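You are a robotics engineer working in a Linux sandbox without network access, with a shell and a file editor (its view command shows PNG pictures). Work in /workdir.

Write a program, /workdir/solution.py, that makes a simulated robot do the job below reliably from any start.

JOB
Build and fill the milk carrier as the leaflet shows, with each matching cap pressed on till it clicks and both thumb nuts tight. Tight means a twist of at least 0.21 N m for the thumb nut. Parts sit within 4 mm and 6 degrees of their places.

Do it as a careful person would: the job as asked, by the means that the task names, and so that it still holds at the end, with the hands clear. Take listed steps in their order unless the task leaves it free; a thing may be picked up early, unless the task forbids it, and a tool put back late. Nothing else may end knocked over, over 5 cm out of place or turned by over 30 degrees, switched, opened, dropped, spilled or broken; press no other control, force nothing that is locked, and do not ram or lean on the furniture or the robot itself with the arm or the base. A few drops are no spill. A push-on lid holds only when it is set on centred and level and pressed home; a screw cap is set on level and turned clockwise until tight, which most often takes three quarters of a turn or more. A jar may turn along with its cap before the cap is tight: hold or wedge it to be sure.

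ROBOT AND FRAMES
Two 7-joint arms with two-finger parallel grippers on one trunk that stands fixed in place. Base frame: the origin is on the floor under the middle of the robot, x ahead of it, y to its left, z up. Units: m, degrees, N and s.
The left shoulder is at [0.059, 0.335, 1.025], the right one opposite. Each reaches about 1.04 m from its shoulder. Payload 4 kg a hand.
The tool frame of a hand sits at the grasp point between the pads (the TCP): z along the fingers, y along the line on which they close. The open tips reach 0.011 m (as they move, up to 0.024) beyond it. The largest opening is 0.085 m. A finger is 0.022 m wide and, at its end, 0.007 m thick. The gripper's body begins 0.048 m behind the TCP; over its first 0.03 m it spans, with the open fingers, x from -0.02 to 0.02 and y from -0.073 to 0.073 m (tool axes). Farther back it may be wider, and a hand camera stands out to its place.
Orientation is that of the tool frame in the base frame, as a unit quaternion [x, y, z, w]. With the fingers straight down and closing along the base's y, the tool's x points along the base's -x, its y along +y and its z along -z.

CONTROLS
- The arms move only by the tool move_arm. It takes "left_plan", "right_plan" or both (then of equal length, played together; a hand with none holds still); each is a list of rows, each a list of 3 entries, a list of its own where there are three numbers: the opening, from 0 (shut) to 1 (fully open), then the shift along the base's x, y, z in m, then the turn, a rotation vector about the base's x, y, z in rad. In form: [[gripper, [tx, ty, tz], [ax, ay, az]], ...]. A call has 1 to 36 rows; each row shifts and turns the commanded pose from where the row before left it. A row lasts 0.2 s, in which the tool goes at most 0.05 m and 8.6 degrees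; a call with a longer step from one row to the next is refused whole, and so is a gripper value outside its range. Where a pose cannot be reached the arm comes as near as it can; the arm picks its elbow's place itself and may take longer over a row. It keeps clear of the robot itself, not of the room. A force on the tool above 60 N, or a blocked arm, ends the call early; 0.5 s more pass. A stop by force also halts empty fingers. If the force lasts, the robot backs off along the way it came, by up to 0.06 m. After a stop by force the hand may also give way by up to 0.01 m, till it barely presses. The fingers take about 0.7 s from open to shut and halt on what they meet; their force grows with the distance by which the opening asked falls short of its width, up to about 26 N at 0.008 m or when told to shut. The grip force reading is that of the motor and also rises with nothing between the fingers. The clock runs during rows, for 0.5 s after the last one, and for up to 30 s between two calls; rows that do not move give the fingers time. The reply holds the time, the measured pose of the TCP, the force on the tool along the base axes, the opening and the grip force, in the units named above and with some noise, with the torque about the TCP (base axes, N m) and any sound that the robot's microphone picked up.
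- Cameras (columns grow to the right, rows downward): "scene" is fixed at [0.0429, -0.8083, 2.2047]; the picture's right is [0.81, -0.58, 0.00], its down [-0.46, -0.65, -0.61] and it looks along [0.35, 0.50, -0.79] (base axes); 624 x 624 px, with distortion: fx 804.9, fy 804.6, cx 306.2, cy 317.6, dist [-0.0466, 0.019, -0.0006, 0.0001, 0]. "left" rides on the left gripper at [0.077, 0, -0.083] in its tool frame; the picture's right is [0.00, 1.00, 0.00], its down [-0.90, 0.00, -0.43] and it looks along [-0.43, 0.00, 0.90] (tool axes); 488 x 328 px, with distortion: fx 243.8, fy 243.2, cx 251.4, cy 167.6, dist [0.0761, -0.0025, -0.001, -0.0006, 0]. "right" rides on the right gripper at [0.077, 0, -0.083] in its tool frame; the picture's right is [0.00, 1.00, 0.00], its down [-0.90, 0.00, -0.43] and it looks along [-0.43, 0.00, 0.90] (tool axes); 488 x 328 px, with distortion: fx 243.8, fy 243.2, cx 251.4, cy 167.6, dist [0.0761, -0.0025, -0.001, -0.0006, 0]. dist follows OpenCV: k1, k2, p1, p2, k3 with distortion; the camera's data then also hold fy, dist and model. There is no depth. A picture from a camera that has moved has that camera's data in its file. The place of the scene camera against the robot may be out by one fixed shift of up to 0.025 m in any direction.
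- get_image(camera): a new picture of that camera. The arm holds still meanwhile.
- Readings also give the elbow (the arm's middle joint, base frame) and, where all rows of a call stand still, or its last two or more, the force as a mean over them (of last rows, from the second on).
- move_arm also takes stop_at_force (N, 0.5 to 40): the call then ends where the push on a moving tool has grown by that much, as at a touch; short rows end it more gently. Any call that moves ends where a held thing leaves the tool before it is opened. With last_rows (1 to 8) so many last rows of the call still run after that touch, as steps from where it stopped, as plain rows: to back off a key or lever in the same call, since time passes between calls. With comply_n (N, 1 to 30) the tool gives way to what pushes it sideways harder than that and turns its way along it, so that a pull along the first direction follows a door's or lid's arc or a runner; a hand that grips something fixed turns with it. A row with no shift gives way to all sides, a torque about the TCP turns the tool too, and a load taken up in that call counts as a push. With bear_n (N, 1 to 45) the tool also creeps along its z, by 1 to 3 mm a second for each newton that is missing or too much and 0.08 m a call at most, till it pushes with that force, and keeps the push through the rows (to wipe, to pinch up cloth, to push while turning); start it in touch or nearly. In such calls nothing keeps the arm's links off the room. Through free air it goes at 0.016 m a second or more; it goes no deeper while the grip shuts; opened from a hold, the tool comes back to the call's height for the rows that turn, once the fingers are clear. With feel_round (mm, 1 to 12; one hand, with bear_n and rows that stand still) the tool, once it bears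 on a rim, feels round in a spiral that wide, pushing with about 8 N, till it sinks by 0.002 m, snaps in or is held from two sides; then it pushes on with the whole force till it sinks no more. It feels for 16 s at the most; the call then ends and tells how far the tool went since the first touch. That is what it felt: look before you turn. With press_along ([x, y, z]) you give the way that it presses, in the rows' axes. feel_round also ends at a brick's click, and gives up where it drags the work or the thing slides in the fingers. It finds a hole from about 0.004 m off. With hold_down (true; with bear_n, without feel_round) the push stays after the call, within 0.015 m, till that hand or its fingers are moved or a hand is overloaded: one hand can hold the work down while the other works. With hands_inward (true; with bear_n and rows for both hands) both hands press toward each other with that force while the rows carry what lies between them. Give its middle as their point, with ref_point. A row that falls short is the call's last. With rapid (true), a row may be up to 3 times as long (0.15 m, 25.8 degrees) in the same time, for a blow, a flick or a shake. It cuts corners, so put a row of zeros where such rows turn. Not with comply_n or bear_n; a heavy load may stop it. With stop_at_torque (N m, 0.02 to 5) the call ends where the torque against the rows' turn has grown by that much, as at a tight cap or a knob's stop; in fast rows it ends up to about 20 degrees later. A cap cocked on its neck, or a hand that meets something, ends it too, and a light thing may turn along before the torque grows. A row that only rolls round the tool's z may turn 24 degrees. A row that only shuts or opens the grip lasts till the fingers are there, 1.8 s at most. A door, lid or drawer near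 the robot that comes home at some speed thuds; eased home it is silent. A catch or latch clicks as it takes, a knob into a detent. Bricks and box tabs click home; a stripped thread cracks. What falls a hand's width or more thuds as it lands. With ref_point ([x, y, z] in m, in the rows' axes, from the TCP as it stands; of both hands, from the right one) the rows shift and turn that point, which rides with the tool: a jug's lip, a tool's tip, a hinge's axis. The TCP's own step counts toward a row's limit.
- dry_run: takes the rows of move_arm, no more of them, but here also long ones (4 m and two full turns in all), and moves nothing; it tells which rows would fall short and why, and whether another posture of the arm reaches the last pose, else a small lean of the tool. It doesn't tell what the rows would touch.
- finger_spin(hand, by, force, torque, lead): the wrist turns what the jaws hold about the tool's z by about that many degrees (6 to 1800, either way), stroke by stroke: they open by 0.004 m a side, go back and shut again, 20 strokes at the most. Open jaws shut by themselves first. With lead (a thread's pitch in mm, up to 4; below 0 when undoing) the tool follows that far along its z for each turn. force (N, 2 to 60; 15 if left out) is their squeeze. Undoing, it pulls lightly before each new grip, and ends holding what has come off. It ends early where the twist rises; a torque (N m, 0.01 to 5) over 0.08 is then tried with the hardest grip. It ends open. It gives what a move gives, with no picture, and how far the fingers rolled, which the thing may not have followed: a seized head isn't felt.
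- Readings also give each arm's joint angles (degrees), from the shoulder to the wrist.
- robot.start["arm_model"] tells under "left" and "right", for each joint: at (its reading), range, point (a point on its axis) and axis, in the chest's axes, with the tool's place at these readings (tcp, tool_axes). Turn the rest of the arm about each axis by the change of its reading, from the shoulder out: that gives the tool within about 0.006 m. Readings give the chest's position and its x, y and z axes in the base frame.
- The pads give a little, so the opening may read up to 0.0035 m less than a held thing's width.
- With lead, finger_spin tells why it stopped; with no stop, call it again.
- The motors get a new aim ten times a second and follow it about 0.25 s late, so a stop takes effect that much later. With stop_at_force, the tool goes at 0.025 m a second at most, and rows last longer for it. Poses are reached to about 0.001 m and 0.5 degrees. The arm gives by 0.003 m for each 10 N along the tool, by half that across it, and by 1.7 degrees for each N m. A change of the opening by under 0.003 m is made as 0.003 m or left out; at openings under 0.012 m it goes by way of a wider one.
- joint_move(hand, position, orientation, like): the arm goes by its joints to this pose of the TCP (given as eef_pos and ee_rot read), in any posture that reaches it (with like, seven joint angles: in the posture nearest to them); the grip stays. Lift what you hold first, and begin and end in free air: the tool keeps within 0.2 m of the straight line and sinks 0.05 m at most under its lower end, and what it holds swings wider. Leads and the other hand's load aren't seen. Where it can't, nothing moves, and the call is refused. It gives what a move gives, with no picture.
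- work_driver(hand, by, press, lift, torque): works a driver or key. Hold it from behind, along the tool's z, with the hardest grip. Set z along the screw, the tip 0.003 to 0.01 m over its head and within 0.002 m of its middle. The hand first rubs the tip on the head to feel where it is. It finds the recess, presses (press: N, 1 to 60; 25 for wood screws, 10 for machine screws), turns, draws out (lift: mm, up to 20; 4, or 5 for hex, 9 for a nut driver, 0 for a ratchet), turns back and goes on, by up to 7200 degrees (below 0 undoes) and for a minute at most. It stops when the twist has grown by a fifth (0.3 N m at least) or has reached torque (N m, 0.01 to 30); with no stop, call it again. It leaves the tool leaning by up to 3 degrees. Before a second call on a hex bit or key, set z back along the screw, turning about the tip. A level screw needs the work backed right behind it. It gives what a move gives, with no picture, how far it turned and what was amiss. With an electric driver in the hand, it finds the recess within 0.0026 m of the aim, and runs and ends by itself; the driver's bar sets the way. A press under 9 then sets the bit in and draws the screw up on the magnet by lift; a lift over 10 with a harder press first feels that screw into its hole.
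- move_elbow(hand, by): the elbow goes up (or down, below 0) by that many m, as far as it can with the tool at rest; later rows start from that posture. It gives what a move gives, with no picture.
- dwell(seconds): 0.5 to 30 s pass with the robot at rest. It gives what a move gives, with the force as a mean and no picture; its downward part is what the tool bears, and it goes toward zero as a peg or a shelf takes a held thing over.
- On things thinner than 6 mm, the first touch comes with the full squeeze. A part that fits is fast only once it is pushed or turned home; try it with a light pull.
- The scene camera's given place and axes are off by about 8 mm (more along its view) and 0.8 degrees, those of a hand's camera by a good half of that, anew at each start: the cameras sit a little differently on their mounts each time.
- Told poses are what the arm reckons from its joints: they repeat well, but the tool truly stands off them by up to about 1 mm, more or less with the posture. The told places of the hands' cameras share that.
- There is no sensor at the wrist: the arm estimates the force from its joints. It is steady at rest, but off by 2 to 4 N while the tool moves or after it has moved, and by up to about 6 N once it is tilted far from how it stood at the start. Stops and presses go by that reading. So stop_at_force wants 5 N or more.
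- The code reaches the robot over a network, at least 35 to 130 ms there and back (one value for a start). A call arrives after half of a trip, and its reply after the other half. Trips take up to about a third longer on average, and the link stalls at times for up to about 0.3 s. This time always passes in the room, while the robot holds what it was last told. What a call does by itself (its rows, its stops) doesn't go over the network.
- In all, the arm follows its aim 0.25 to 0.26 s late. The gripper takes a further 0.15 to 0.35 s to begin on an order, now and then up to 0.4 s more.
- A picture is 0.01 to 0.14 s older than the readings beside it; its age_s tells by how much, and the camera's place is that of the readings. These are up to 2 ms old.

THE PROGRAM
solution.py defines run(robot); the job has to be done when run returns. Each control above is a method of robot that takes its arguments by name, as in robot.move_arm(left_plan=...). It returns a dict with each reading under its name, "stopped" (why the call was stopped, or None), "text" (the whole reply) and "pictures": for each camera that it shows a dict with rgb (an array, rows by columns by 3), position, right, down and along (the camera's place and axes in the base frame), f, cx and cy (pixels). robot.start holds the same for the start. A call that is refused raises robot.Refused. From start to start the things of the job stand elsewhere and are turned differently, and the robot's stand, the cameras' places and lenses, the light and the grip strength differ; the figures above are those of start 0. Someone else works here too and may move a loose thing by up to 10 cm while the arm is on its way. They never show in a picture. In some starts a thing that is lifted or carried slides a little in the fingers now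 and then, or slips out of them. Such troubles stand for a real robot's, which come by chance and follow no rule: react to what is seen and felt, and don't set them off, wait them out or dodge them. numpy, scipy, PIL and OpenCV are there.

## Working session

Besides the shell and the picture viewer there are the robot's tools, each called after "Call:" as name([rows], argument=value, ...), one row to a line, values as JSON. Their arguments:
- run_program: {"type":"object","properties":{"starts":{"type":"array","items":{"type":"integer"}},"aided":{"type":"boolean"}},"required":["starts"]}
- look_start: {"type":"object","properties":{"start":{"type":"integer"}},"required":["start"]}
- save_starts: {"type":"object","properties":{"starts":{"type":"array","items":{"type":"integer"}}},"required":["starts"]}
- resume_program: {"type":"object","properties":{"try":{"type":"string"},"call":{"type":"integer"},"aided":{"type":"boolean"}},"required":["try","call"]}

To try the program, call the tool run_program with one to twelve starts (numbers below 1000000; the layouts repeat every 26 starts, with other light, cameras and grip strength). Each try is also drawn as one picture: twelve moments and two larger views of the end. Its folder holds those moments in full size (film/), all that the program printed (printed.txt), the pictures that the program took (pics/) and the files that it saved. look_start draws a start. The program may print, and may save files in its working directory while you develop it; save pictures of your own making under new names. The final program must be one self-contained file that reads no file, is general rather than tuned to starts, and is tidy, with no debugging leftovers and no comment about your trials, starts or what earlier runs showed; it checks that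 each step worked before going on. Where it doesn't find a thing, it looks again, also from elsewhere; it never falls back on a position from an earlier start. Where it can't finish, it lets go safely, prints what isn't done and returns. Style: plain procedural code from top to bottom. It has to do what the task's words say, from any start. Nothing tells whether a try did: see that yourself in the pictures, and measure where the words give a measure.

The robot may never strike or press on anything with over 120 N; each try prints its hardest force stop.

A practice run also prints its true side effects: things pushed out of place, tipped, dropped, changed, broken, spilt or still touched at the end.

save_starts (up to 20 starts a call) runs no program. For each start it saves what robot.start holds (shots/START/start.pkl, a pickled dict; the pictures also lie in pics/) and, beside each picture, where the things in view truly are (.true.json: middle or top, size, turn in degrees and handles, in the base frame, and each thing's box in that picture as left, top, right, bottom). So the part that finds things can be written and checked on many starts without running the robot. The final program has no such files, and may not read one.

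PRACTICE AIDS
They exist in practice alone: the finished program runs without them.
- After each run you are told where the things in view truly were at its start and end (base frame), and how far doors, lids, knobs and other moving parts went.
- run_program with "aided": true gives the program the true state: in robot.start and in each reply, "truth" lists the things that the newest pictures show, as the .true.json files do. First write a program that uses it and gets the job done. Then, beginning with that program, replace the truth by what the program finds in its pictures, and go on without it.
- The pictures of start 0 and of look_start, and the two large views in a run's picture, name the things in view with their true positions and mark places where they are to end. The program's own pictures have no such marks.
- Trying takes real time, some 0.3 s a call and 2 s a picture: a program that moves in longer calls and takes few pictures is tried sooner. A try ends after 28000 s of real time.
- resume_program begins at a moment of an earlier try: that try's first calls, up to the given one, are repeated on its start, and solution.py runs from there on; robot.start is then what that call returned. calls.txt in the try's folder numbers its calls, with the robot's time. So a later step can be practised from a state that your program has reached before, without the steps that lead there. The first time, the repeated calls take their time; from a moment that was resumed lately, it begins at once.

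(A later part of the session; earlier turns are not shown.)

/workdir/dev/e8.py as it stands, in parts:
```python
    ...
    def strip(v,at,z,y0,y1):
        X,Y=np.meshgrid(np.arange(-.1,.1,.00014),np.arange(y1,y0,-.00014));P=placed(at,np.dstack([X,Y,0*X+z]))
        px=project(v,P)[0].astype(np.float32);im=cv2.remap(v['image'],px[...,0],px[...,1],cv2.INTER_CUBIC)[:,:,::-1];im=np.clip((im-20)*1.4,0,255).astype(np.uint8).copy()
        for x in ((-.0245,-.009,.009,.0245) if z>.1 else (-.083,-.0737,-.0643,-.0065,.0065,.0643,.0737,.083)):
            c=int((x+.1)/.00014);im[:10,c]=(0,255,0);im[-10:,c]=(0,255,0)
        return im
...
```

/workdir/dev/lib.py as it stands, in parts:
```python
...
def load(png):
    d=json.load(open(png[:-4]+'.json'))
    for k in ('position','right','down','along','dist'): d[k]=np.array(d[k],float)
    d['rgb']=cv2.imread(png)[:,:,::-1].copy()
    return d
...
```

Call:
run_program(starts=[188,189,190,191,192,193,194,195,196,197,198,199])

```text
start 188: the program ran to its end; ended at 1346 s after 539 calls; force stops 0; side effects: none; picture: runs/043_start188/film.png
truly, at the start (base frame, m): carrier floor middle [0.703, -0.03, 0.844], turned -90.0 degrees; end board middle [0.686, 0.374, 0.835], turned -89.0 degrees; side board middle [0.687, 0.283, 0.78], turned 1.0 degrees; short divider middle [0.688, 0.177, 0.775], turned -89.0 degrees; freezer block middle [0.542, -0.19, 0.792], turned -37.0 degrees; end board middle [0.686, 0.326, 0.835], turned -89.0 degrees; side board middle [0.687, 0.249, 0.78], turned 1.0 degrees; short divider middle [0.688, 0.145, 0.775], turned -89.0 degrees; freezer block middle [0.764, -0.349, 0.792], turned -78.0 degrees; long divider middle [0.687, 0.213, 0.775], turned 1.0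 degrees; handle bar middle [0.831, 0.114, 0.748], turned 95.0 degrees; plain milk bottle middle [0.815, -0.23, 0.81], turned -100.0 degrees; cacao milk bottle middle [0.675, -0.321, 0.81], turned -55.0 degrees; cacao milk bottle middle [0.686, -0.215, 0.81], turned -167.0 degrees; plain milk bottle middle [0.578, -0.359, 0.81], turned -159.0 degrees; thumb nut middle [0.552, -0.047, 0.748], turned 66.0 degrees
truly, at the end (base frame, m): carrier floor middle [0.605, -0.027, 0.844], turned -86.0 degrees; end board middle [0.599, 0.061, 0.833], turned 94.0 degrees; side board middle [0.674, -0.023, 0.792], turned -87.0 degrees; short divider middle [0.606, -0.045, 0.787], turned -87.0 degrees; freezer block middle [0.57, -0.029, 0.809], turned 93.0 degrees; end board middle [0.611, -0.115, 0.833], turned -86.0 degrees; side board middle [0.536, -0.032, 0.792], turned -86.0 degrees; short divider middle [0.603, -0.009, 0.787], turned -87.0 degrees; freezer block middle [0.641, -0.024, 0.809], turned -87.0 degrees; handle bar middle [0.605, -0.027, 0.924], turned 93.0 degrees; plain milk bottle middle [0.643, -0.076, 0.827], turned -36.0 degrees; cacao milk bottle middle [0.574, -0.08, 0.827], turned 39.0 degrees; cacao milk bottle middle [0.637, 0.026, 0.827], turned -103.0 degrees; plain milk bottle middle [0.566, 0.02, 0.827], turned -98.0 degrees; thumb nut middle [0.597, 0.081, 0.94], turned 13.0 degrees; thumb nut middle [0.612, -0.134, 0.94], turned 96.0 degrees

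start 189: the program ran to its end; ended at 1881 s after 744 calls; force stops 0; side effects: none; picture: runs/043_start189/film.png
truly, at the start (base frame, m): carrier floor middle [0.709, -0.079, 0.844], turned -91.0 degrees; end board middle [0.758, 0.352, 0.835], turned -99.0 degrees; side board middle [0.743, 0.262, 0.78], turned -9.0 degrees; short divider middle [0.726, 0.158, 0.775], turned -99.0 degrees; freezer block middle [0.516, -0.104, 0.792], turned -176.0 degrees; end board middle [0.751, 0.305, 0.835], turned -99.0 degrees; side board middle [0.738, 0.229, 0.78], turned -9.0 degrees; short divider middle [0.721, 0.126, 0.775], turned -99.0 degrees; freezer block middle [0.532, -0.268, 0.792], turned -137.0 degrees; long divider middle [0.732, 0.193, 0.775], turned -9.0 degrees; handle bar middle [0.852, -0.108, 0.748], turned -84.0 degrees; plain milk bottle middle [0.699, -0.263, 0.81], turned -59.0 degrees; cacao milk bottle middle [0.605, -0.426, 0.81], turned 115.0 degrees; cacao milk bottle middle [0.612, -0.279, 0.81], turned -7.0 degrees; plain milk bottle middle [0.839, -0.285, 0.81], turned 86.0 degrees; thumb nut middle [0.577, -0.04, 0.748], turned -168.0 degrees
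truly, at the end (base frame, m): carrier floor middle [0.605, -0.04, 0.844], turned -86.0 degrees; end board middle [0.599, 0.048, 0.833], turned 95.0 degrees; side board middle [0.537, -0.046, 0.792], turned -86.0 degrees; short divider middle [0.605, -0.023, 0.787], turned -86.0 degrees; freezer block middle [0.642, -0.038, 0.809], turned 94.0 degrees; end board middle [0.612, -0.128, 0.833], turned -86.0 degrees; side board middle [0.674, -0.034, 0.792], turned -86.0 degrees; freezer block middle [0.571, -0.044, 0.809], turned -86.0 degrees; long divider middle [0.606, -0.041, 0.787], turned -86.0 degrees; handle bar middle [0.605, -0.04, 0.924], turned -86.0 degrees; plain milk bottle middle [0.565, 0.007, 0.827], turned 6.0 degrees; cacao milk bottle middle [0.637, 0.012, 0.827], turned 74.0 degrees; plain milk bottle middle [0.644, -0.088, 0.827], turned 11.0 degrees; thumb nut middle [0.597, 0.068, 0.94], turned -27.0 degrees; thumb nut middle [0.613, -0.148, 0.94], turned -84.0 degrees; green cap middle [0.565, 0.007, 0.893], turned -62.0 degrees

start 190: the program ran to its end; ended at 1242 s after 462 calls; force stops 0; side effects: none; picture: runs/043_start190/film.png
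truly, at the start (base frame, m): carrier floor middle [0.405, -0.589, 0.844], turned -135.0 degrees; end board middle [0.706, -0.318, 0.835], turned -137.0 degrees; side board middle [0.639, -0.38, 0.78], turned -47.0 degrees; short divider middle [0.561, -0.451, 0.775], turned -137.0 degrees; freezer block middle [0.111, -0.663, 0.792], turned -4.0 degrees; end board middle [0.671, -0.351, 0.835], turned -137.0 degrees; side board middle [0.614, -0.403, 0.78], turned -47.0 degrees; short divider middle [0.537, -0.473, 0.775], turned -137.0 degrees; freezer block middle [0.193, -0.558, 0.792], turned 149.0 degrees; long divider middle [0.587, -0.427, 0.775], turned -47.0 degrees; handle bar middle [0.426, -0.784, 0.748], turned 44.0 degrees; plain milk bottle middle [0.072, -0.873, 0.81], turned -10.0 degrees; cacao milk bottle middle [0.038, -0.745, 0.81], turned -135.0 degrees; cacao milk bottle middle [0.27, -0.758, 0.81], turned -137.0 degrees; plain milk bottle middle [0.272, -0.932, 0.81], turned 118.0 degrees; thumb nut middle [0.358, -0.413, 0.748], turned -123.0 degrees
truly, at the end (base frame, m): carrier floor middle [0.405, -0.589, 0.844], turned -135.0 degrees; end board middle [0.467, -0.527, 0.833], turned 45.0 degrees; side board middle [0.356, -0.541, 0.792], turned 45.0 degrees; short divider middle [0.417, -0.576, 0.787], turned -134.0 degrees; freezer block middle [0.43, -0.614, 0.809], turned 45.0 degrees; end board middle [0.343, -0.651, 0.833], turned -135.0 degrees; side board middle [0.454, -0.638, 0.792], turned 45.0 degrees; short divider middle [0.393, -0.602, 0.787], turned -135.0 degrees; freezer block middle [0.381, -0.565, 0.809], turned -135.0 degrees; long divider middle [0.405, -0.589, 0.787], turned 45.0 degrees; handle bar middle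 [0.405, -0.588, 0.924], turned 45.0 degrees; plain milk bottle middle [0.413, -0.529, 0.827], turned 94.0 degrees; cacao milk bottle middle [0.345, -0.599, 0.827], turned -167.0 degrees; cacao milk bottle middle [0.466, -0.578, 0.827], turned 178.0 degrees; plain milk bottle middle [0.394, -0.65, 0.827], turned -151.0 degrees; thumb nut middle [0.482, -0.513, 0.94], turned 111.0 degrees

start 191: the program ran to its end; ended at 1312 s after 497 calls; force stops 0; side effects: none; picture: runs/043_start191/film.png
truly, at the start (base frame, m): carrier floor middle [0.689, -0.012, 0.844], turned -77.0 degrees; end board middle [0.708, 0.43, 0.835], turned -90.0 degrees; side board middle [0.708, 0.339, 0.78], turned 0.0 degrees; short divider middle [0.708, 0.233, 0.775], turned -90.0 degrees; freezer block middle [0.527, -0.09, 0.792], turned -75.0 degrees; end board middle [0.708, 0.382, 0.835], turned -90.0 degrees; side board middle [0.708, 0.305, 0.78], turned 0.0 degrees; short divider middle [0.708, 0.201, 0.775], turned -90.0 degrees; freezer block middle [0.584, -0.264, 0.792], turned 82.0 degrees; long divider middle [0.708, 0.269, 0.775], turned 0.0 degrees; handle bar middle [0.851, 0.051, 0.748], turned -83.0 degrees; plain milk bottle middle [0.797, -0.215, 0.81], turned -93.0 degrees; cacao milk bottle middle [0.681, -0.239, 0.81], turned 47.0 degrees; cacao milk bottle middle [0.928, -0.277, 0.81], turned 41.0 degrees; plain milk bottle middle [0.572, -0.349, 0.81], turned -156.0 degrees; thumb nut middle [0.563, 0.179, 0.748], turned 105.0 degrees
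truly, at the end (base frame, m): carrier floor middle [0.603, 0.029, 0.844], turned -86.0 degrees; end board middle [0.598, 0.117, 0.833], turned 94.0 degrees; side board middle [0.672, 0.034, 0.792], turned -86.0 degrees; short divider middle [0.606, 0.011, 0.787], turned -86.0 degrees; freezer block middle [0.568, 0.026, 0.809], turned -86.0 degrees; end board middle [0.609, -0.059, 0.833], turned -86.0 degrees; side board middle [0.535, 0.024, 0.792], turned -86.0 degrees; short divider middle [0.603, 0.046, 0.787], turned -86.0 degrees; freezer block middle [0.64, 0.031, 0.809], turned 94.0 degrees; long divider middle [0.604, 0.028, 0.787], turned -86.0 degrees; handle bar middle [0.604, 0.029, 0.924], turned -87.0 degrees; plain milk bottle middle [0.642, -0.019, 0.827], turned -28.0 degrees; cacao milk bottle middle [0.572, -0.024, 0.827], turned 127.0 degrees; cacao milk bottle middle [0.636, 0.081, 0.827], turned 121.0 degrees; plain milk bottle middle [0.565, 0.076, 0.827], turned -92.0 degrees; thumb nut middle [0.596, 0.136, 0.94], turned -104.0 degrees

start 192: the program ran to its end; ended at 1653 s after 654 calls; force stops 0; side effects: none; picture: runs/043_start192/film.png
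truly, at the start (base frame, m): carrier floor middle [0.703, -0.08, 0.844], turned -90.0 degrees; end board middle [0.724, 0.322, 0.835], turned -86.0 degrees; side board middle [0.731, 0.231, 0.78], turned 4.0 degrees; short divider middle [0.738, 0.126, 0.775], turned -86.0 degrees; freezer block middle [0.568, -0.453, 0.792], turned -65.0 degrees; end board middle [0.728, 0.274, 0.835], turned -86.0 degrees; side board middle [0.733, 0.197, 0.78], turned 4.0 degrees; short divider middle [0.741, 0.094, 0.775], turned -86.0 degrees; freezer block middle [0.814, -0.356, 0.792], turned 105.0 degrees; long divider middle [0.736, 0.162, 0.775], turned 4.0 degrees; handle bar middle [0.861, -0.109, 0.748], turned -91.0 degrees; plain milk bottle middle [0.616, -0.377, 0.81], turned -25.0 degrees; cacao milk bottle middle [0.784, -0.281, 0.81], turned 129.0 degrees; cacao milk bottle middle [0.586, -0.268, 0.81], turned -81.0 degrees; plain milk bottle middle [0.708, -0.405, 0.81], turned -80.0 degrees; thumb nut middle [0.517, 0.242, 0.748], turned 69.0 degrees
truly, at the end (base frame, m): carrier floor middle [0.604, -0.084, 0.844], turned -86.0 degrees; end board middle [0.61, -0.171, 0.833], turned -87.0 degrees; side board middle [0.674, -0.08, 0.792], turned -86.0 degrees; freezer block middle [0.64, -0.082, 0.809], turned -86.0 degrees; end board middle [0.598, 0.004, 0.833], turned 94.0 degrees; side board middle [0.535, -0.087, 0.792], turned -86.0 degrees; short divider middle [0.604, -0.066, 0.787], turned -86.0 degrees; freezer block middle [0.569, -0.086, 0.809], turned 94.0 degrees; handle bar middle [0.604, -0.084, 0.924], turned -87.0 degrees; plain milk bottle middle [0.566, -0.036, 0.827], turned 39.0 degrees; cacao milk bottle middle [0.636, -0.031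, 0.827], turned -153.0 degrees; cacao milk bottle middle [0.573, -0.136, 0.827], turned 12.0 degrees; thumb nut middle [0.597, 0.024, 0.94], turned -25.0 degrees; green cap middle [0.566, -0.036, 0.893], turned 168.0 degrees; red cap middle [0.636, -0.031, 0.893], turned 67.0 degrees; board holder middle [0.732, 0.207, 0.749], turned -86.0 degrees

start 193: the program ran to its end; ended at 1941 s after 782 calls; force stops 0; side effects: none; picture: runs/043_start193/film.png
truly, at the start (base frame, m): carrier floor middle [0.687, 0.031, 0.844], turned -93.0 degrees; end board middle [0.758, 0.435, 0.835], turned -96.0 degrees; side board middle [0.749, 0.344, 0.78], turned -6.0 degrees; short divider middle [0.738, 0.239, 0.775], turned -96.0 degrees; freezer block middle [0.686, -0.182, 0.792], turned 25.0 degrees; end board middle [0.753, 0.387, 0.835], turned -96.0 degrees; side board middle [0.746, 0.31, 0.78], turned -6.0 degrees; short divider middle [0.735, 0.207, 0.775], turned -96.0 degrees; freezer block middle [0.541, -0.104, 0.792], turned -167.0 degrees; long divider middle [0.742, 0.275, 0.775], turned -6.0 degrees; handle bar middle [0.84, 0.031, 0.748], turned -77.0 degrees; plain milk bottle middle [0.792, -0.214, 0.81], turned -178.0 degrees; cacao milk bottle middle [0.865, -0.336, 0.81], turned -51.0 degrees; cacao milk bottle middle [0.541, 0.008, 0.81], turned -25.0 degrees; plain milk bottle middle [0.584, -0.342, 0.81], turned -58.0 degrees; thumb nut middle [0.607, -0.269, 0.748], turned 97.0 degrees
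truly, at the end (base frame, m): carrier floor middle [0.604, 0.039, 0.844], turned -86.0 degrees; end board middle [0.597, 0.127, 0.833], turned 94.0 degrees; side board middle [0.535, 0.033, 0.792], turned -86.0 degrees; short divider middle [0.604, 0.021, 0.787], turned -86.0 degrees; freezer block middle [0.568, 0.036, 0.809], turned 94.0 degrees; end board middle [0.609, -0.049, 0.833], turned -86.0 degrees; side board middle [0.673, 0.044, 0.792], turned -86.0 degrees; short divider middle [0.602, 0.057, 0.787], turned -86.0 degrees; freezer block middle [0.639, 0.041, 0.809], turned 94.0 degrees; long divider middle [0.603, 0.039, 0.787], turned -86.0 degrees; handle bar middle [0.603, 0.039, 0.924], turned -86.0 degrees; plain milk bottle middle [0.642, -0.01, 0.827], turned -113.0 degrees; cacao milk bottle middle [0.633, 0.094, 0.827], turned 11.0 degrees; cacao milk bottle middle [0.571, -0.013, 0.827], turned 39.0 degrees; plain milk bottle middle [0.566, 0.088, 0.827], turned 6.0 degrees; thumb nut middle [0.596, 0.147, 0.94], turned 51.0 degrees

start 194: the program ran to its end; ended at 1169 s after 427 calls; force stops 0; side effects: none; picture: runs/043_start194/film.png
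truly, at the start (base frame, m): carrier floor middle [0.441, -0.624, 0.844], turned -135.0 degrees; end board middle [0.778, -0.339, 0.835], turned -131.0 degrees; side board middle [0.718, -0.408, 0.78], turned -41.0 degrees; short divider middle [0.648, -0.487, 0.775], turned -131.0 degrees; freezer block middle [0.234, -0.899, 0.792], turned -151.0 degrees; end board middle [0.746, -0.375, 0.835], turned -131.0 degrees; side board middle [0.695, -0.433, 0.78], turned -41.0 degrees; short divider middle [0.627, -0.512, 0.775], turned -131.0 degrees; freezer block middle [0.192, -0.628, 0.792], turned 6.0 degrees; long divider middle [0.672, -0.46, 0.775], turned -41.0 degrees; handle bar middle [0.557, -0.689, 0.748], turned -129.0 degrees; plain milk bottle middle [0.363, -0.475, 0.81], turned -80.0 degrees; cacao milk bottle middle [0.145, -0.732, 0.81], turned -88.0 degrees; cacao milk bottle middle [0.333, -0.808, 0.81], turned -107.0 degrees; plain milk bottle middle [0.281, -0.55, 0.81], turned 119.0 degrees; thumb nut middle [0.424, -0.433, 0.748], turned 126.0 degrees
truly, at the end (base frame, m): carrier floor middle [0.441, -0.624, 0.844], turned -135.0 degrees; end board middle [0.503, -0.562, 0.833], turned 45.0 degrees; side board middle [0.391, -0.577, 0.792], turned 45.0 degrees; short divider middle [0.453, -0.611, 0.787], turned -135.0 degrees; freezer block middle [0.466, -0.65, 0.809], turned -135.0 degrees; end board middle [0.378, -0.687, 0.833], turned -135.0 degrees; side board middle [0.49, -0.673, 0.792], turned 45.0 degrees; short divider middle [0.428, -0.637, 0.787], turned -134.0 degrees; freezer block middle [0.415, -0.6, 0.809], turned 46.0 degrees; long divider middle [0.44, -0.624, 0.787], turned 45.0 degrees; handle bar middle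 [0.44, -0.625, 0.924], turned 45.0 degrees; plain milk bottle middle [0.45, -0.563, 0.827], turned -35.0 degrees; cacao milk bottle middle [0.5, -0.615, 0.827], turned -118.0 degrees; cacao milk bottle middle [0.38, -0.636, 0.827], turned -153.0 degrees; plain milk bottle middle [0.43, -0.686, 0.827], turned -179.0 degrees; thumb nut middle [0.364, -0.701, 0.94], turned 96.0 degrees

start 195: the program ran to its end; ended at 1324 s after 505 calls; force stops 0; side effects: none; picture: runs/043_start195/film.png
truly, at the start (base frame, m): carrier floor middle [0.71, -0.079, 0.844], turned -90.0 degrees; end board middle [0.757, 0.333, 0.835], turned -99.0 degrees; side board middle [0.742, 0.243, 0.78], turned -9.0 degrees; short divider middle [0.725, 0.138, 0.775], turned -99.0 degrees; freezer block middle [0.758, -0.266, 0.792], turned -150.0 degrees; end board middle [0.749, 0.285, 0.835], turned -99.0 degrees; side board middle [0.737, 0.209, 0.78], turned -9.0 degrees; short divider middle [0.72, 0.107, 0.775], turned -99.0 degrees; freezer block middle [0.634, -0.35, 0.792], turned 71.0 degrees; long divider middle [0.731, 0.174, 0.775], turned -9.0 degrees; handle bar middle [0.866, -0.07, 0.748], turned -90.0 degrees; plain milk bottle middle [0.604, -0.478, 0.81], turned -147.0 degrees; cacao milk bottle middle [0.588, -0.273, 0.81], turned -157.0 degrees; cacao milk bottle middle [0.725, -0.4, 0.81], turned -62.0 degrees; plain milk bottle middle [0.827, -0.275, 0.81], turned 176.0 degrees; thumb nut middle [0.567, 0.18, 0.748], turned 102.0 degrees
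truly, at the end (base frame, m): carrier floor middle [0.603, -0.061, 0.844], turned -86.0 degrees; end board middle [0.597, 0.027, 0.833], turned 93.0 degrees; side board middle [0.671, -0.057, 0.792], turned -86.0 degrees; short divider middle [0.603, -0.079, 0.787], turned -86.0 degrees; freezer block middle [0.568, -0.064, 0.809], turned -87.0 degrees; end board middle [0.608, -0.149, 0.833], turned -86.0 degrees; side board middle [0.534, -0.065, 0.792], turned -86.0 degrees; short divider middle [0.601, -0.043, 0.787], turned -86.0 degrees; freezer block middle [0.638, -0.06, 0.809], turned 94.0 degrees; long divider middle [0.602, -0.061, 0.787], turned -86.0 degrees; handle bar middle [0.603, -0.061, 0.924], turned -87.0 degrees; plain milk bottle middle [0.564, -0.013, 0.827], turned -68.0 degrees; cacao milk bottle middle [0.636, -0.009, 0.827], turned -77.0 degrees; cacao milk bottle middle [0.571, -0.114, 0.827], turned 32.0 degrees; plain milk bottle middle [0.641, -0.11, 0.827], turned -105.0 degrees; thumb nut middle [0.596, 0.046, 0.94], turned 10.0 degrees

start 196: the program ran to its end; ended at 1347 s after 522 calls; force stops 0; side effects: none; picture: runs/043_start196/film.png
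truly, at the start (base frame, m): carrier floor middle [0.693, -0.092, 0.844], turned -89.0 degrees; end board middle [0.769, 0.322, 0.835], turned -99.0 degrees; side board middle [0.756, 0.232, 0.78], turned -9.0 degrees; short divider middle [0.74, 0.127, 0.775], turned -99.0 degrees; freezer block middle [0.564, -0.258, 0.792], turned -160.0 degrees; end board middle [0.762, 0.275, 0.835], turned -99.0 degrees; side board middle [0.751, 0.199, 0.78], turned -9.0 degrees; short divider middle [0.735, 0.096, 0.775], turned -99.0 degrees; freezer block middle [0.809, -0.264, 0.792], turned 160.0 degrees; long divider middle [0.745, 0.163, 0.775], turned -9.0 degrees; handle bar middle [0.835, -0.086, 0.748], turned -103.0 degrees; plain milk bottle middle [0.559, -0.457, 0.81], turned -96.0 degrees; cacao milk bottle middle [0.682, -0.268, 0.81], turned 74.0 degrees; cacao milk bottle middle [0.758, -0.381, 0.81], turned -103.0 degrees; plain milk bottle middle [0.846, -0.415, 0.81], turned -45.0 degrees; thumb nut middle [0.555, 0.087, 0.748], turned -87.0 degrees
truly, at the end (base frame, m): carrier floor middle [0.604, -0.073, 0.844], turned -86.0 degrees; end board middle [0.599, 0.015, 0.833], turned 94.0 degrees; side board middle [0.674, -0.068, 0.792], turned -86.0 degrees; freezer block middle [0.64, -0.071, 0.809], turned -86.0 degrees; end board middle [0.611, -0.161, 0.833], turned -86.0 degrees; side board middle [0.536, -0.077, 0.792], turned -86.0 degrees; short divider middle [0.604, -0.056, 0.787], turned -86.0 degrees; freezer block middle [0.57, -0.076, 0.809], turned 94.0 degrees; handle bar middle [0.605, -0.073, 0.924], turned -86.0 degrees; plain milk bottle middle [0.566, -0.025, 0.827], turned -17.0 degrees; cacao milk bottle middle [0.637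, -0.021, 0.827], turned 168.0 degrees; thumb nut middle [0.597, 0.035, 0.94], turned -76.0 degrees; thumb nut middle [0.612, -0.181, 0.94], turned -151.0 degrees; green cap middle [0.566, -0.025, 0.893], turned 91.0 degrees; red cap middle [0.637, -0.021, 0.893], turned 120.0 degrees; board holder middle [0.752, 0.208, 0.749], turned -99.0 degrees

start 197: the program ran to its end; ended at 1174 s after 445 calls; force stops 0; side effects: none; picture: runs/043_start197/film.png
truly, at the start (base frame, m): carrier floor middle [0.624, 0.441, 0.844], turned -45.0 degrees; end board middle [0.356, 0.735, 0.835], turned -44.0 degrees; side board middle [0.421, 0.672, 0.78], turned 46.0 degrees; short divider middle [0.497, 0.598, 0.775], turned -44.0 degrees; freezer block middle [0.578, 0.31, 0.792], turned -149.0 degrees; end board middle [0.39, 0.702, 0.835], turned -44.0 degrees; side board middle [0.445, 0.648, 0.78], turned 46.0 degrees; short divider middle [0.519, 0.575, 0.775], turned -44.0 degrees; freezer block middle [0.666, 0.151, 0.792], turned -158.0 degrees; long divider middle [0.471, 0.623, 0.775], turned 46.0 degrees; handle bar middle [0.698, 0.601, 0.748], turned -49.0 degrees; plain milk bottle middle [0.743, 0.2, 0.81], turned 163.0 degrees; cacao milk bottle middle [0.937, 0.211, 0.81], turned -48.0 degrees; cacao milk bottle middle [0.782, 0.067, 0.81], turned -141.0 degrees; plain milk bottle middle [0.873, 0.394, 0.81], turned -179.0 degrees; thumb nut middle [0.692, 0.274, 0.748], turned -35.0 degrees
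truly, at the end (base frame, m): carrier floor middle [0.624, 0.441, 0.844], turned -45.0 degrees; end board middle [0.562, 0.503, 0.833], turned 135.0 degrees; side board middle [0.674, 0.489, 0.792], turned -45.0 degrees; short divider middle [0.638, 0.428, 0.787], turned -45.0 degrees; freezer block middle [0.6, 0.415, 0.809], turned -45.0 degrees; end board middle [0.687, 0.378, 0.833], turned -45.0 degrees; side board middle [0.576, 0.392, 0.792], turned -45.0 degrees; short divider middle [0.613, 0.452, 0.787], turned -45.0 degrees; freezer block middle [0.649, 0.465, 0.809], turned -45.0 degrees; handle bar middle [0.624, 0.44, 0.924], turned -45.0 degrees; plain milk bottle middle [0.564, 0.451, 0.827], turned 133.0 degrees; cacao milk bottle middle [0.615, 0.5, 0.827], turned 87.0 degrees; cacao milk bottle middle [0.635, 0.38, 0.827], turned -141.0 degrees; plain milk bottle middle [0.686, 0.429, 0.827], turned 167.0 degrees; thumb nut middle [0.701, 0.364, 0.94], turned -35.0 degrees; thumb nut middle [0.548, 0.517, 0.94], turned -39.0 degrees

start 198: the program ran to its end; ended at 1388 s after 538 calls; force stops 0; side effects: none; picture: runs/043_start198/film.png
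truly, at the start (base frame, m): carrier floor middle [0.703, -0.08, 0.844], turned -90.0 degrees; end board middle [0.747, 0.322, 0.835], turned -92.0 degrees; side board middle [0.743, 0.231, 0.78], turned -2.0 degrees; short divider middle [0.74, 0.125, 0.775], turned -92.0 degrees; freezer block middle [0.544, -0.058, 0.792], turned -81.0 degrees; end board middle [0.745, 0.274, 0.835], turned -92.0 degrees; side board middle [0.742, 0.197, 0.78], turned -2.0 degrees; short divider middle [0.739, 0.093, 0.775], turned -92.0 degrees; freezer block middle [0.784, -0.379, 0.792], turned -34.0 degrees; long divider middle [0.741, 0.161, 0.775], turned -2.0 degrees; handle bar middle [0.824, -0.184, 0.748], turned 92.0 degrees; plain milk bottle middle [0.833, -0.468, 0.81], turned -127.0 degrees; cacao milk bottle middle [0.747, -0.297, 0.81], turned 73.0 degrees; cacao milk bottle middle [0.694, -0.376, 0.81], turned -177.0 degrees; plain milk bottle middle [0.554, -0.408, 0.81], turned 178.0 degrees; thumb nut middle [0.572, -0.307, 0.748], turned -45.0 degrees
truly, at the end (base frame, m): carrier floor middle [0.604, -0.079, 0.844], turned -86.0 degrees; end board middle [0.611, -0.167, 0.833], turned -86.0 degrees; side board middle [0.674, -0.074, 0.792], turned -86.0 degrees; short divider middle [0.606, -0.097, 0.787], turned -86.0 degrees; freezer block middle [0.639, -0.076, 0.809], turned -86.0 degrees; end board middle [0.599, 0.009, 0.833], turned 94.0 degrees; side board middle [0.536, -0.084, 0.792], turned -86.0 degrees; short divider middle [0.604, -0.062, 0.787], turned -86.0 degrees; freezer block middle [0.569, -0.082, 0.809], turned -86.0 degrees; long divider middle [0.605, -0.079, 0.787], turned -86.0 degrees; handle bar middle [0.605, -0.079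, 0.924], turned -86.0 degrees; plain milk bottle middle [0.644, -0.127, 0.827], turned 178.0 degrees; cacao milk bottle middle [0.573, -0.132, 0.827], turned 167.0 degrees; cacao milk bottle middle [0.637, -0.026, 0.827], turned -83.0 degrees; plain milk bottle middle [0.567, -0.032, 0.827], turned -107.0 degrees; thumb nut middle [0.612, -0.187, 0.94], turned -25.0 degrees

start 199: the program ran to its end; ended at 1375 s after 533 calls; force stops 0; side effects: none; picture: runs/043_start199/film.png
truly, at the start (base frame, m): carrier floor middle [0.677, 0.066, 0.844], turned -90.0 degrees; end board middle [0.678, 0.473, 0.835], turned -87.0 degrees; side board middle [0.683, 0.383, 0.78], turned 3.0 degrees; short divider middle [0.689, 0.277, 0.775], turned -87.0 degrees; freezer block middle [0.559, -0.247, 0.792], turned 174.0 degrees; end board middle [0.681, 0.426, 0.835], turned -87.0 degrees; side board middle [0.685, 0.349, 0.78], turned 3.0 degrees; short divider middle [0.691, 0.245, 0.775], turned -87.0 degrees; freezer block middle [0.524, -0.039, 0.792], turned -15.0 degrees; long divider middle [0.687, 0.313, 0.775], turned 3.0 degrees; handle bar middle [0.809, 0.069, 0.748], turned -88.0 degrees; plain milk bottle middle [0.692, -0.32, 0.81], turned -165.0 degrees; cacao milk bottle middle [0.56, -0.124, 0.81], turned -7.0 degrees; cacao milk bottle middle [0.644, -0.227, 0.81], turned 14.0 degrees; plain milk bottle middle [0.57, -0.329, 0.81], turned 111.0 degrees; thumb nut middle [0.518, 0.081, 0.748], turned -115.0 degrees
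truly, at the end (base frame, m): carrier floor middle [0.604, 0.073, 0.844], turned -86.0 degrees; end board middle [0.599, 0.161, 0.833], turned 94.0 degrees; side board middle [0.674, 0.078, 0.792], turned -86.0 degrees; freezer block middle [0.57, 0.07, 0.809], turned 95.0 degrees; end board middle [0.611, -0.015, 0.833], turned -86.0 degrees; side board middle [0.536, 0.067, 0.792], turned -86.0 degrees; short divider middle [0.603, 0.091, 0.787], turned -86.0 degrees; freezer block middle [0.64, 0.075, 0.809], turned -86.0 degrees; handle bar middle [0.604, 0.073, 0.924], turned -86.0 degrees; plain milk bottle middle [0.646, 0.023, 0.827], turned -86.0 degrees; cacao milk bottle middle [0.636, 0.124, 0.827], turned 77.0 degrees; plain milk bottle middle [0.566, 0.12, 0.827], turned 176.0 degrees; thumb nut middle [0.612, -0.035, 0.94], turned -153.0 degrees; thumb nut middle [0.597, 0.181, 0.94], turned -165.0 degrees; green cap middle [0.566, 0.12, 0.893], turned 41.0 degrees; red cap middle [0.636, 0.124, 0.893], turned 27.0 degrees
```

```bash
cd /workdir; python3 - <<'EOF'
import glob
parts=[open(f).read().strip('\n') for f in sorted(glob.glob('/workdir/bak/src_043/*.py'))]
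print('solution.py is the tidy build 043:', open('solution.py').read()=='\n\n\n'.join(parts)+'\n')
EOF
cp solution.py bak/solution_043.py; ls runs/043_start188 runs/043_start188/film; for d in runs/043_*; do echo "$d printed: [$(cat $d/printed.txt | head -3)] calls $(wc -l < $d/calls.txt) pics $(ls $d/pics/*.png | wc -l)"; done; head -5 runs/043_start188/calls.txt; tail -25 runs/043_start188/calls.txt
```

```text
solution.py is the tidy build 043: True
runs/043_start188:
calls.txt
film
film.png
pics
printed.txt
solution.py

runs/043_start188/film:
00_0s.png
01_42s.png
02_90s.png
03_122s.png
04_188s.png
05_270s.png
06_380s.png
07_535s.png
08_743s.png
09_873s.png
10_1141s.png
11_1346s.png
runs/043_start188 printed: [] calls 539 pics 130
runs/043_start189 printed: [] calls 744 pics 187
runs/043_start190 printed: [] calls 462 pics 108
runs/043_start191 printed: [] calls 497 pics 123
runs/043_start192 printed: [] calls 654 pics 154
runs/043_start193 printed: [] calls 782 pics 178
runs/043_start194 printed: [] calls 427 pics 101
runs/043_start195 printed: [] calls 505 pics 123
runs/043_start196 printed: [] calls 522 pics 117
runs/043_start197 printed: [] calls 445 pics 104
runs/043_start198 printed: [] calls 538 pics 132
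runs/043_start199 printed: [] calls 533 pics 127
1 4.8 s move_arm
2 10.3 s move_arm
3 12.5 s move_arm
4 12.5 s get_image
5 15.9 s move_arm
515 1069.3 s move_arm
516 1069.3 s get_image
517 1074.7 s move_arm
518 1074.7 s get_image
519 1077.2 s move_arm
520 1140.6 s finger_spin
521 1192.8 s finger_spin
522 1193.7 s move_arm
523 1195.2 s move_arm
524 1197.7 s move_arm
525 1200.4 s move_arm
526 1200.4 s get_image
527 1202.9 s move_arm
528 1266.0 s finger_spin
529 1316.4 s finger_spin
530 1317.3 s move_arm
531 1318.9 s move_arm
532 1322.9 s move_arm
533 1326.0 s move_arm
534 1326.1 s get_image
535 1328.5 s move_arm
536 1340.6 s finger_spin
537 1341.5 s move_arm
538 1343.1 s move_arm
539 1346.2 s move_arm
```

View /workdir/runs/043_start188/film.png

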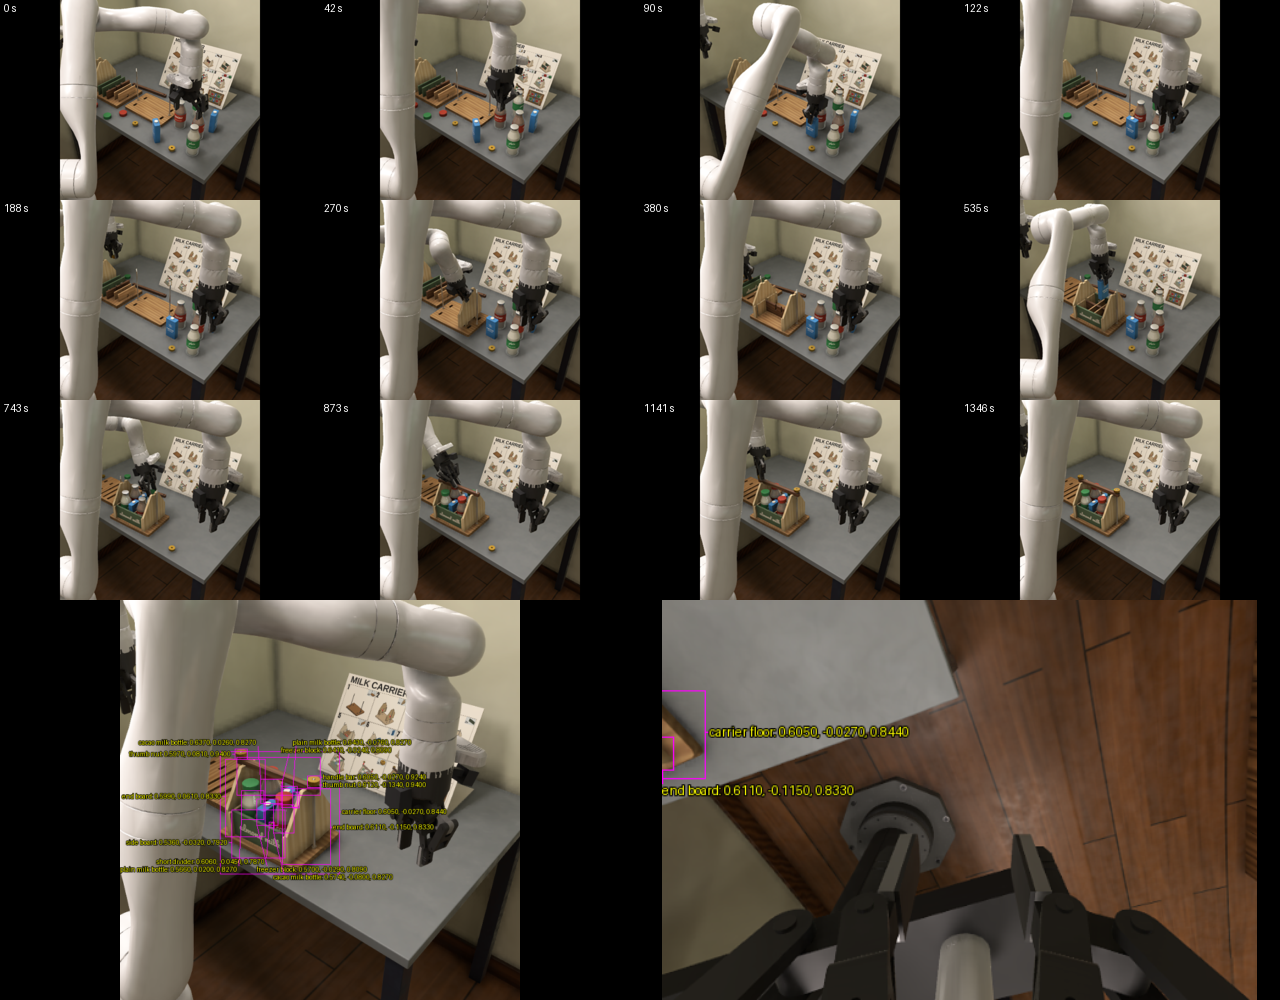

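```bash
cd /workdir; python3 - <<'EOF'
import glob,cv2,numpy as np,os
runs=sorted(glob.glob('runs/043_*'))
tiles=[];tiles2=[]
for d in runs:
    im=cv2.imread(sorted(glob.glob(d+'/film/*.png'))[-1]);h,w=im.shape[:2]
    c=cv2.resize(im[int(.27*h):int(.77*h),int(.1*w):int(.7*w)],(450,375),interpolation=cv2.INTER_CUBIC)
    cv2.putText(c,d[-3:],(5,22),0,.7,(0,255,255),2);tiles.append(c)
    p=sorted(glob.glob(d+'/pics/*.png'))
    c=cv2.imread(p[-1]);cv2.putText(c,d[-3:]+' '+os.path.basename(p[-1]),(5,22),0,.6,(0,255,255),2);tiles2.append(c)
cv2.imwrite('/tmp/end_scene.png',np.vstack([np.hstack(tiles[k:k+4]) for k in (0,4,8)]))
cv2.imwrite('/tmp/end_hand.png',np.vstack([np.hstack(tiles2[k:k+4]) for k in (0,4,8)]))
EOF
for d in runs/043_*; do echo "$d: $(grep finger_spin $d/calls.txt | awk '{printf "%s ", $1}')"; done
```

```text
runs/043_start188: 491 513 520 521 528 529 536 
runs/043_start189: 662 717 725 726 733 734 741 
runs/043_start190: 403 438 445 446 452 453 459 
runs/043_start191: 436 470 478 479 486 487 494 
runs/043_start192: 608 628 635 636 643 644 651 
runs/043_start193: 721 755 763 764 771 772 779 
runs/043_start194: 385 402 410 411 417 418 424 
runs/043_start195: 460 478 486 487 494 495 502 
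runs/043_start196: 430 494 503 504 511 512 519 
runs/043_start197: 397 417 428 429 435 436 442 
runs/043_start198: 456 511 519 520 527 528 535 
runs/043_start199: 471 507 514 515 522 523 530 
```

View /tmp/end_scene.png

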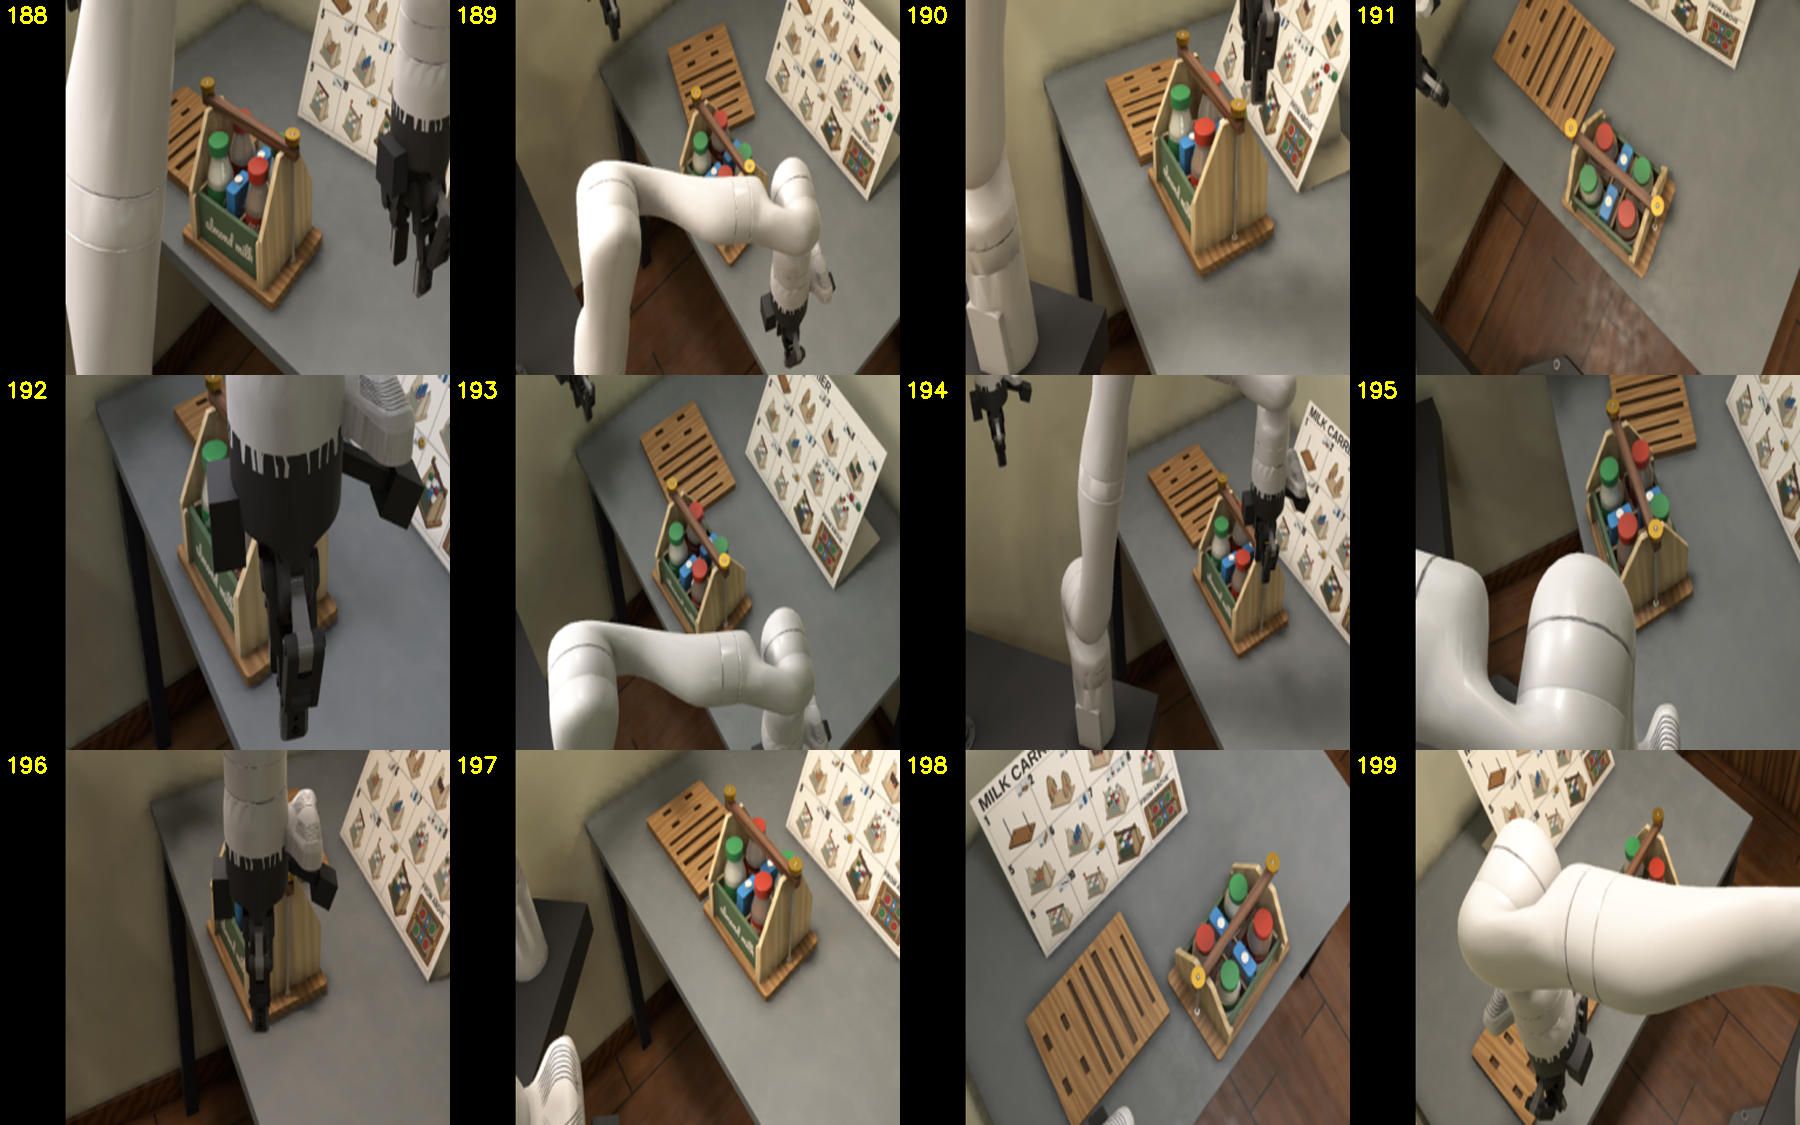

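View /tmp/end_hand.png

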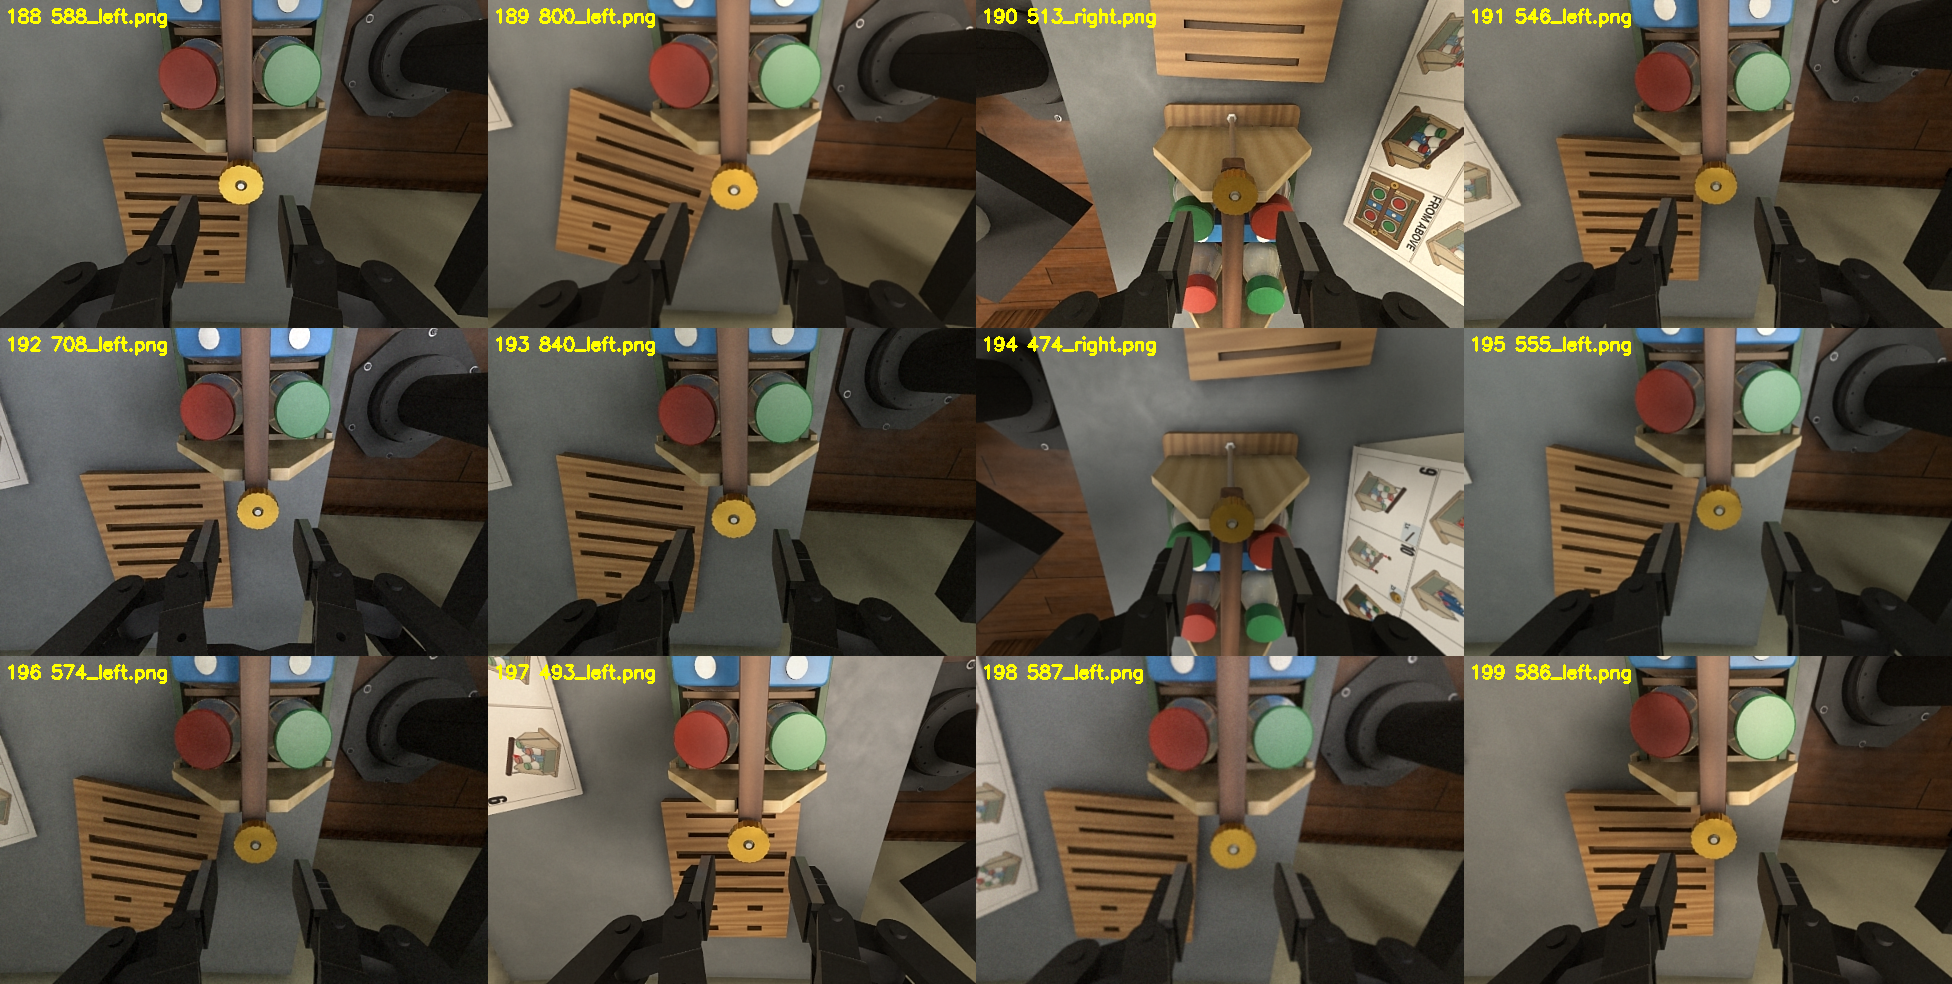

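```bash
cd /workdir; cat runs/043_start189/pics/$(ls runs/043_start189/pics | grep json | sed -n 30p) | head -c 700; echo; python3 - <<'EOF'
import glob,cv2,numpy as np,os,json
runs=sorted(glob.glob('runs/043_*'))
tiles=[]
for d in runs:
    p=sorted(glob.glob(d+'/pics/*.png'))
    c=cv2.imread(p[-2]);cv2.putText(c,d[-3:]+' '+os.path.basename(p[-2]),(5,22),0,.6,(0,255,255),2);tiles.append(c)
cv2.imwrite('/tmp/end_hand2.png',np.vstack([np.hstack(tiles[k:k+4]) for k in (0,4,8)]))
# groups of views that look at one point from several sides
for d in runs:
    P=[]
    for f in sorted(glob.glob(d+'/pics/*.json')):
        if 'scene' in f or 'true' in f: continue
        j=json.load(open(f));a=np.array(j['along'])*np.cos(np.radians(12))-np.array(j['down'])*np.sin(np.radians(12))
        P.append((os.path.basename(f)[:-5],np.array(j['position']),a))
    out=[];i=0
    while i<len(P)-3:
        g=P[i:i+4];M=[np.eye(3)-np.outer(a,a) for _,_,a in g]
        S=sum(M)
        if np.linalg.eigvalsh(S)[0]>0.05:
            x=np.linalg.solve(S,sum(m@p for m,(_,p,_) in zip(M,g)));r=max(np.linalg.norm(m@(x-p)) for m,(_,p,_) in zip(M,g))
            if r<0.006 and min(np.linalg.norm(x-p) for _,p,_ in g)>0.2:
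                out.append((g[0][0],x.round(2).tolist()));i+=5;continue
        i+=1
    print(d[-3:],out)
EOF
```

```text
{"position": [0.562, 0.0736, 1.0123], "right": [0.7078, -0.7064, 0.0035], "down": [-0.6397, -0.639, 0.427], "along": [-0.2994, -0.3045, -0.9042], "f": 243.8, "cx": 251.4, "cy": 167.6, "fy": 243.2, "dist": [0.0761, -0.0025, -0.001, -0.0006, 0], "model": "radial", "age_s": 0.073}
188 []
189 [('123_right', [0.54, -0.16, 0.75]), ('148_right', [0.57, -0.18, 0.78]), ('329_left', [0.74, 0.26, 0.76]), ('366_left', [0.72, 0.18, 0.76]), ('377_left', [0.71, 0.11, 0.77]), ('419_left', [0.71, 0.12, 0.79]), ('663_right', [0.64, -0.28, 0.76])]
190 []
191 []
192 [('236_left', [0.71, 0.15, 0.8]), ('518_left', [0.85, 0.39, 0.76]), ('602_right', [0.67, -0.28, 0.78])]
193 [('405_left', [0.63, 0.1, 0.82]), ('464_left', [0.74, 0.51, 0.75]), ('483_left', [0.67, 0.53, 0.75]), ('680_right', [0.72, -0.18, 0.74])]
194 []
195 []
196 []
197 []
198 [('306_right', [0.59, -0.39, 0.79]), ('522_right', [0.73, -0.24, 0.79])]
199 []
```

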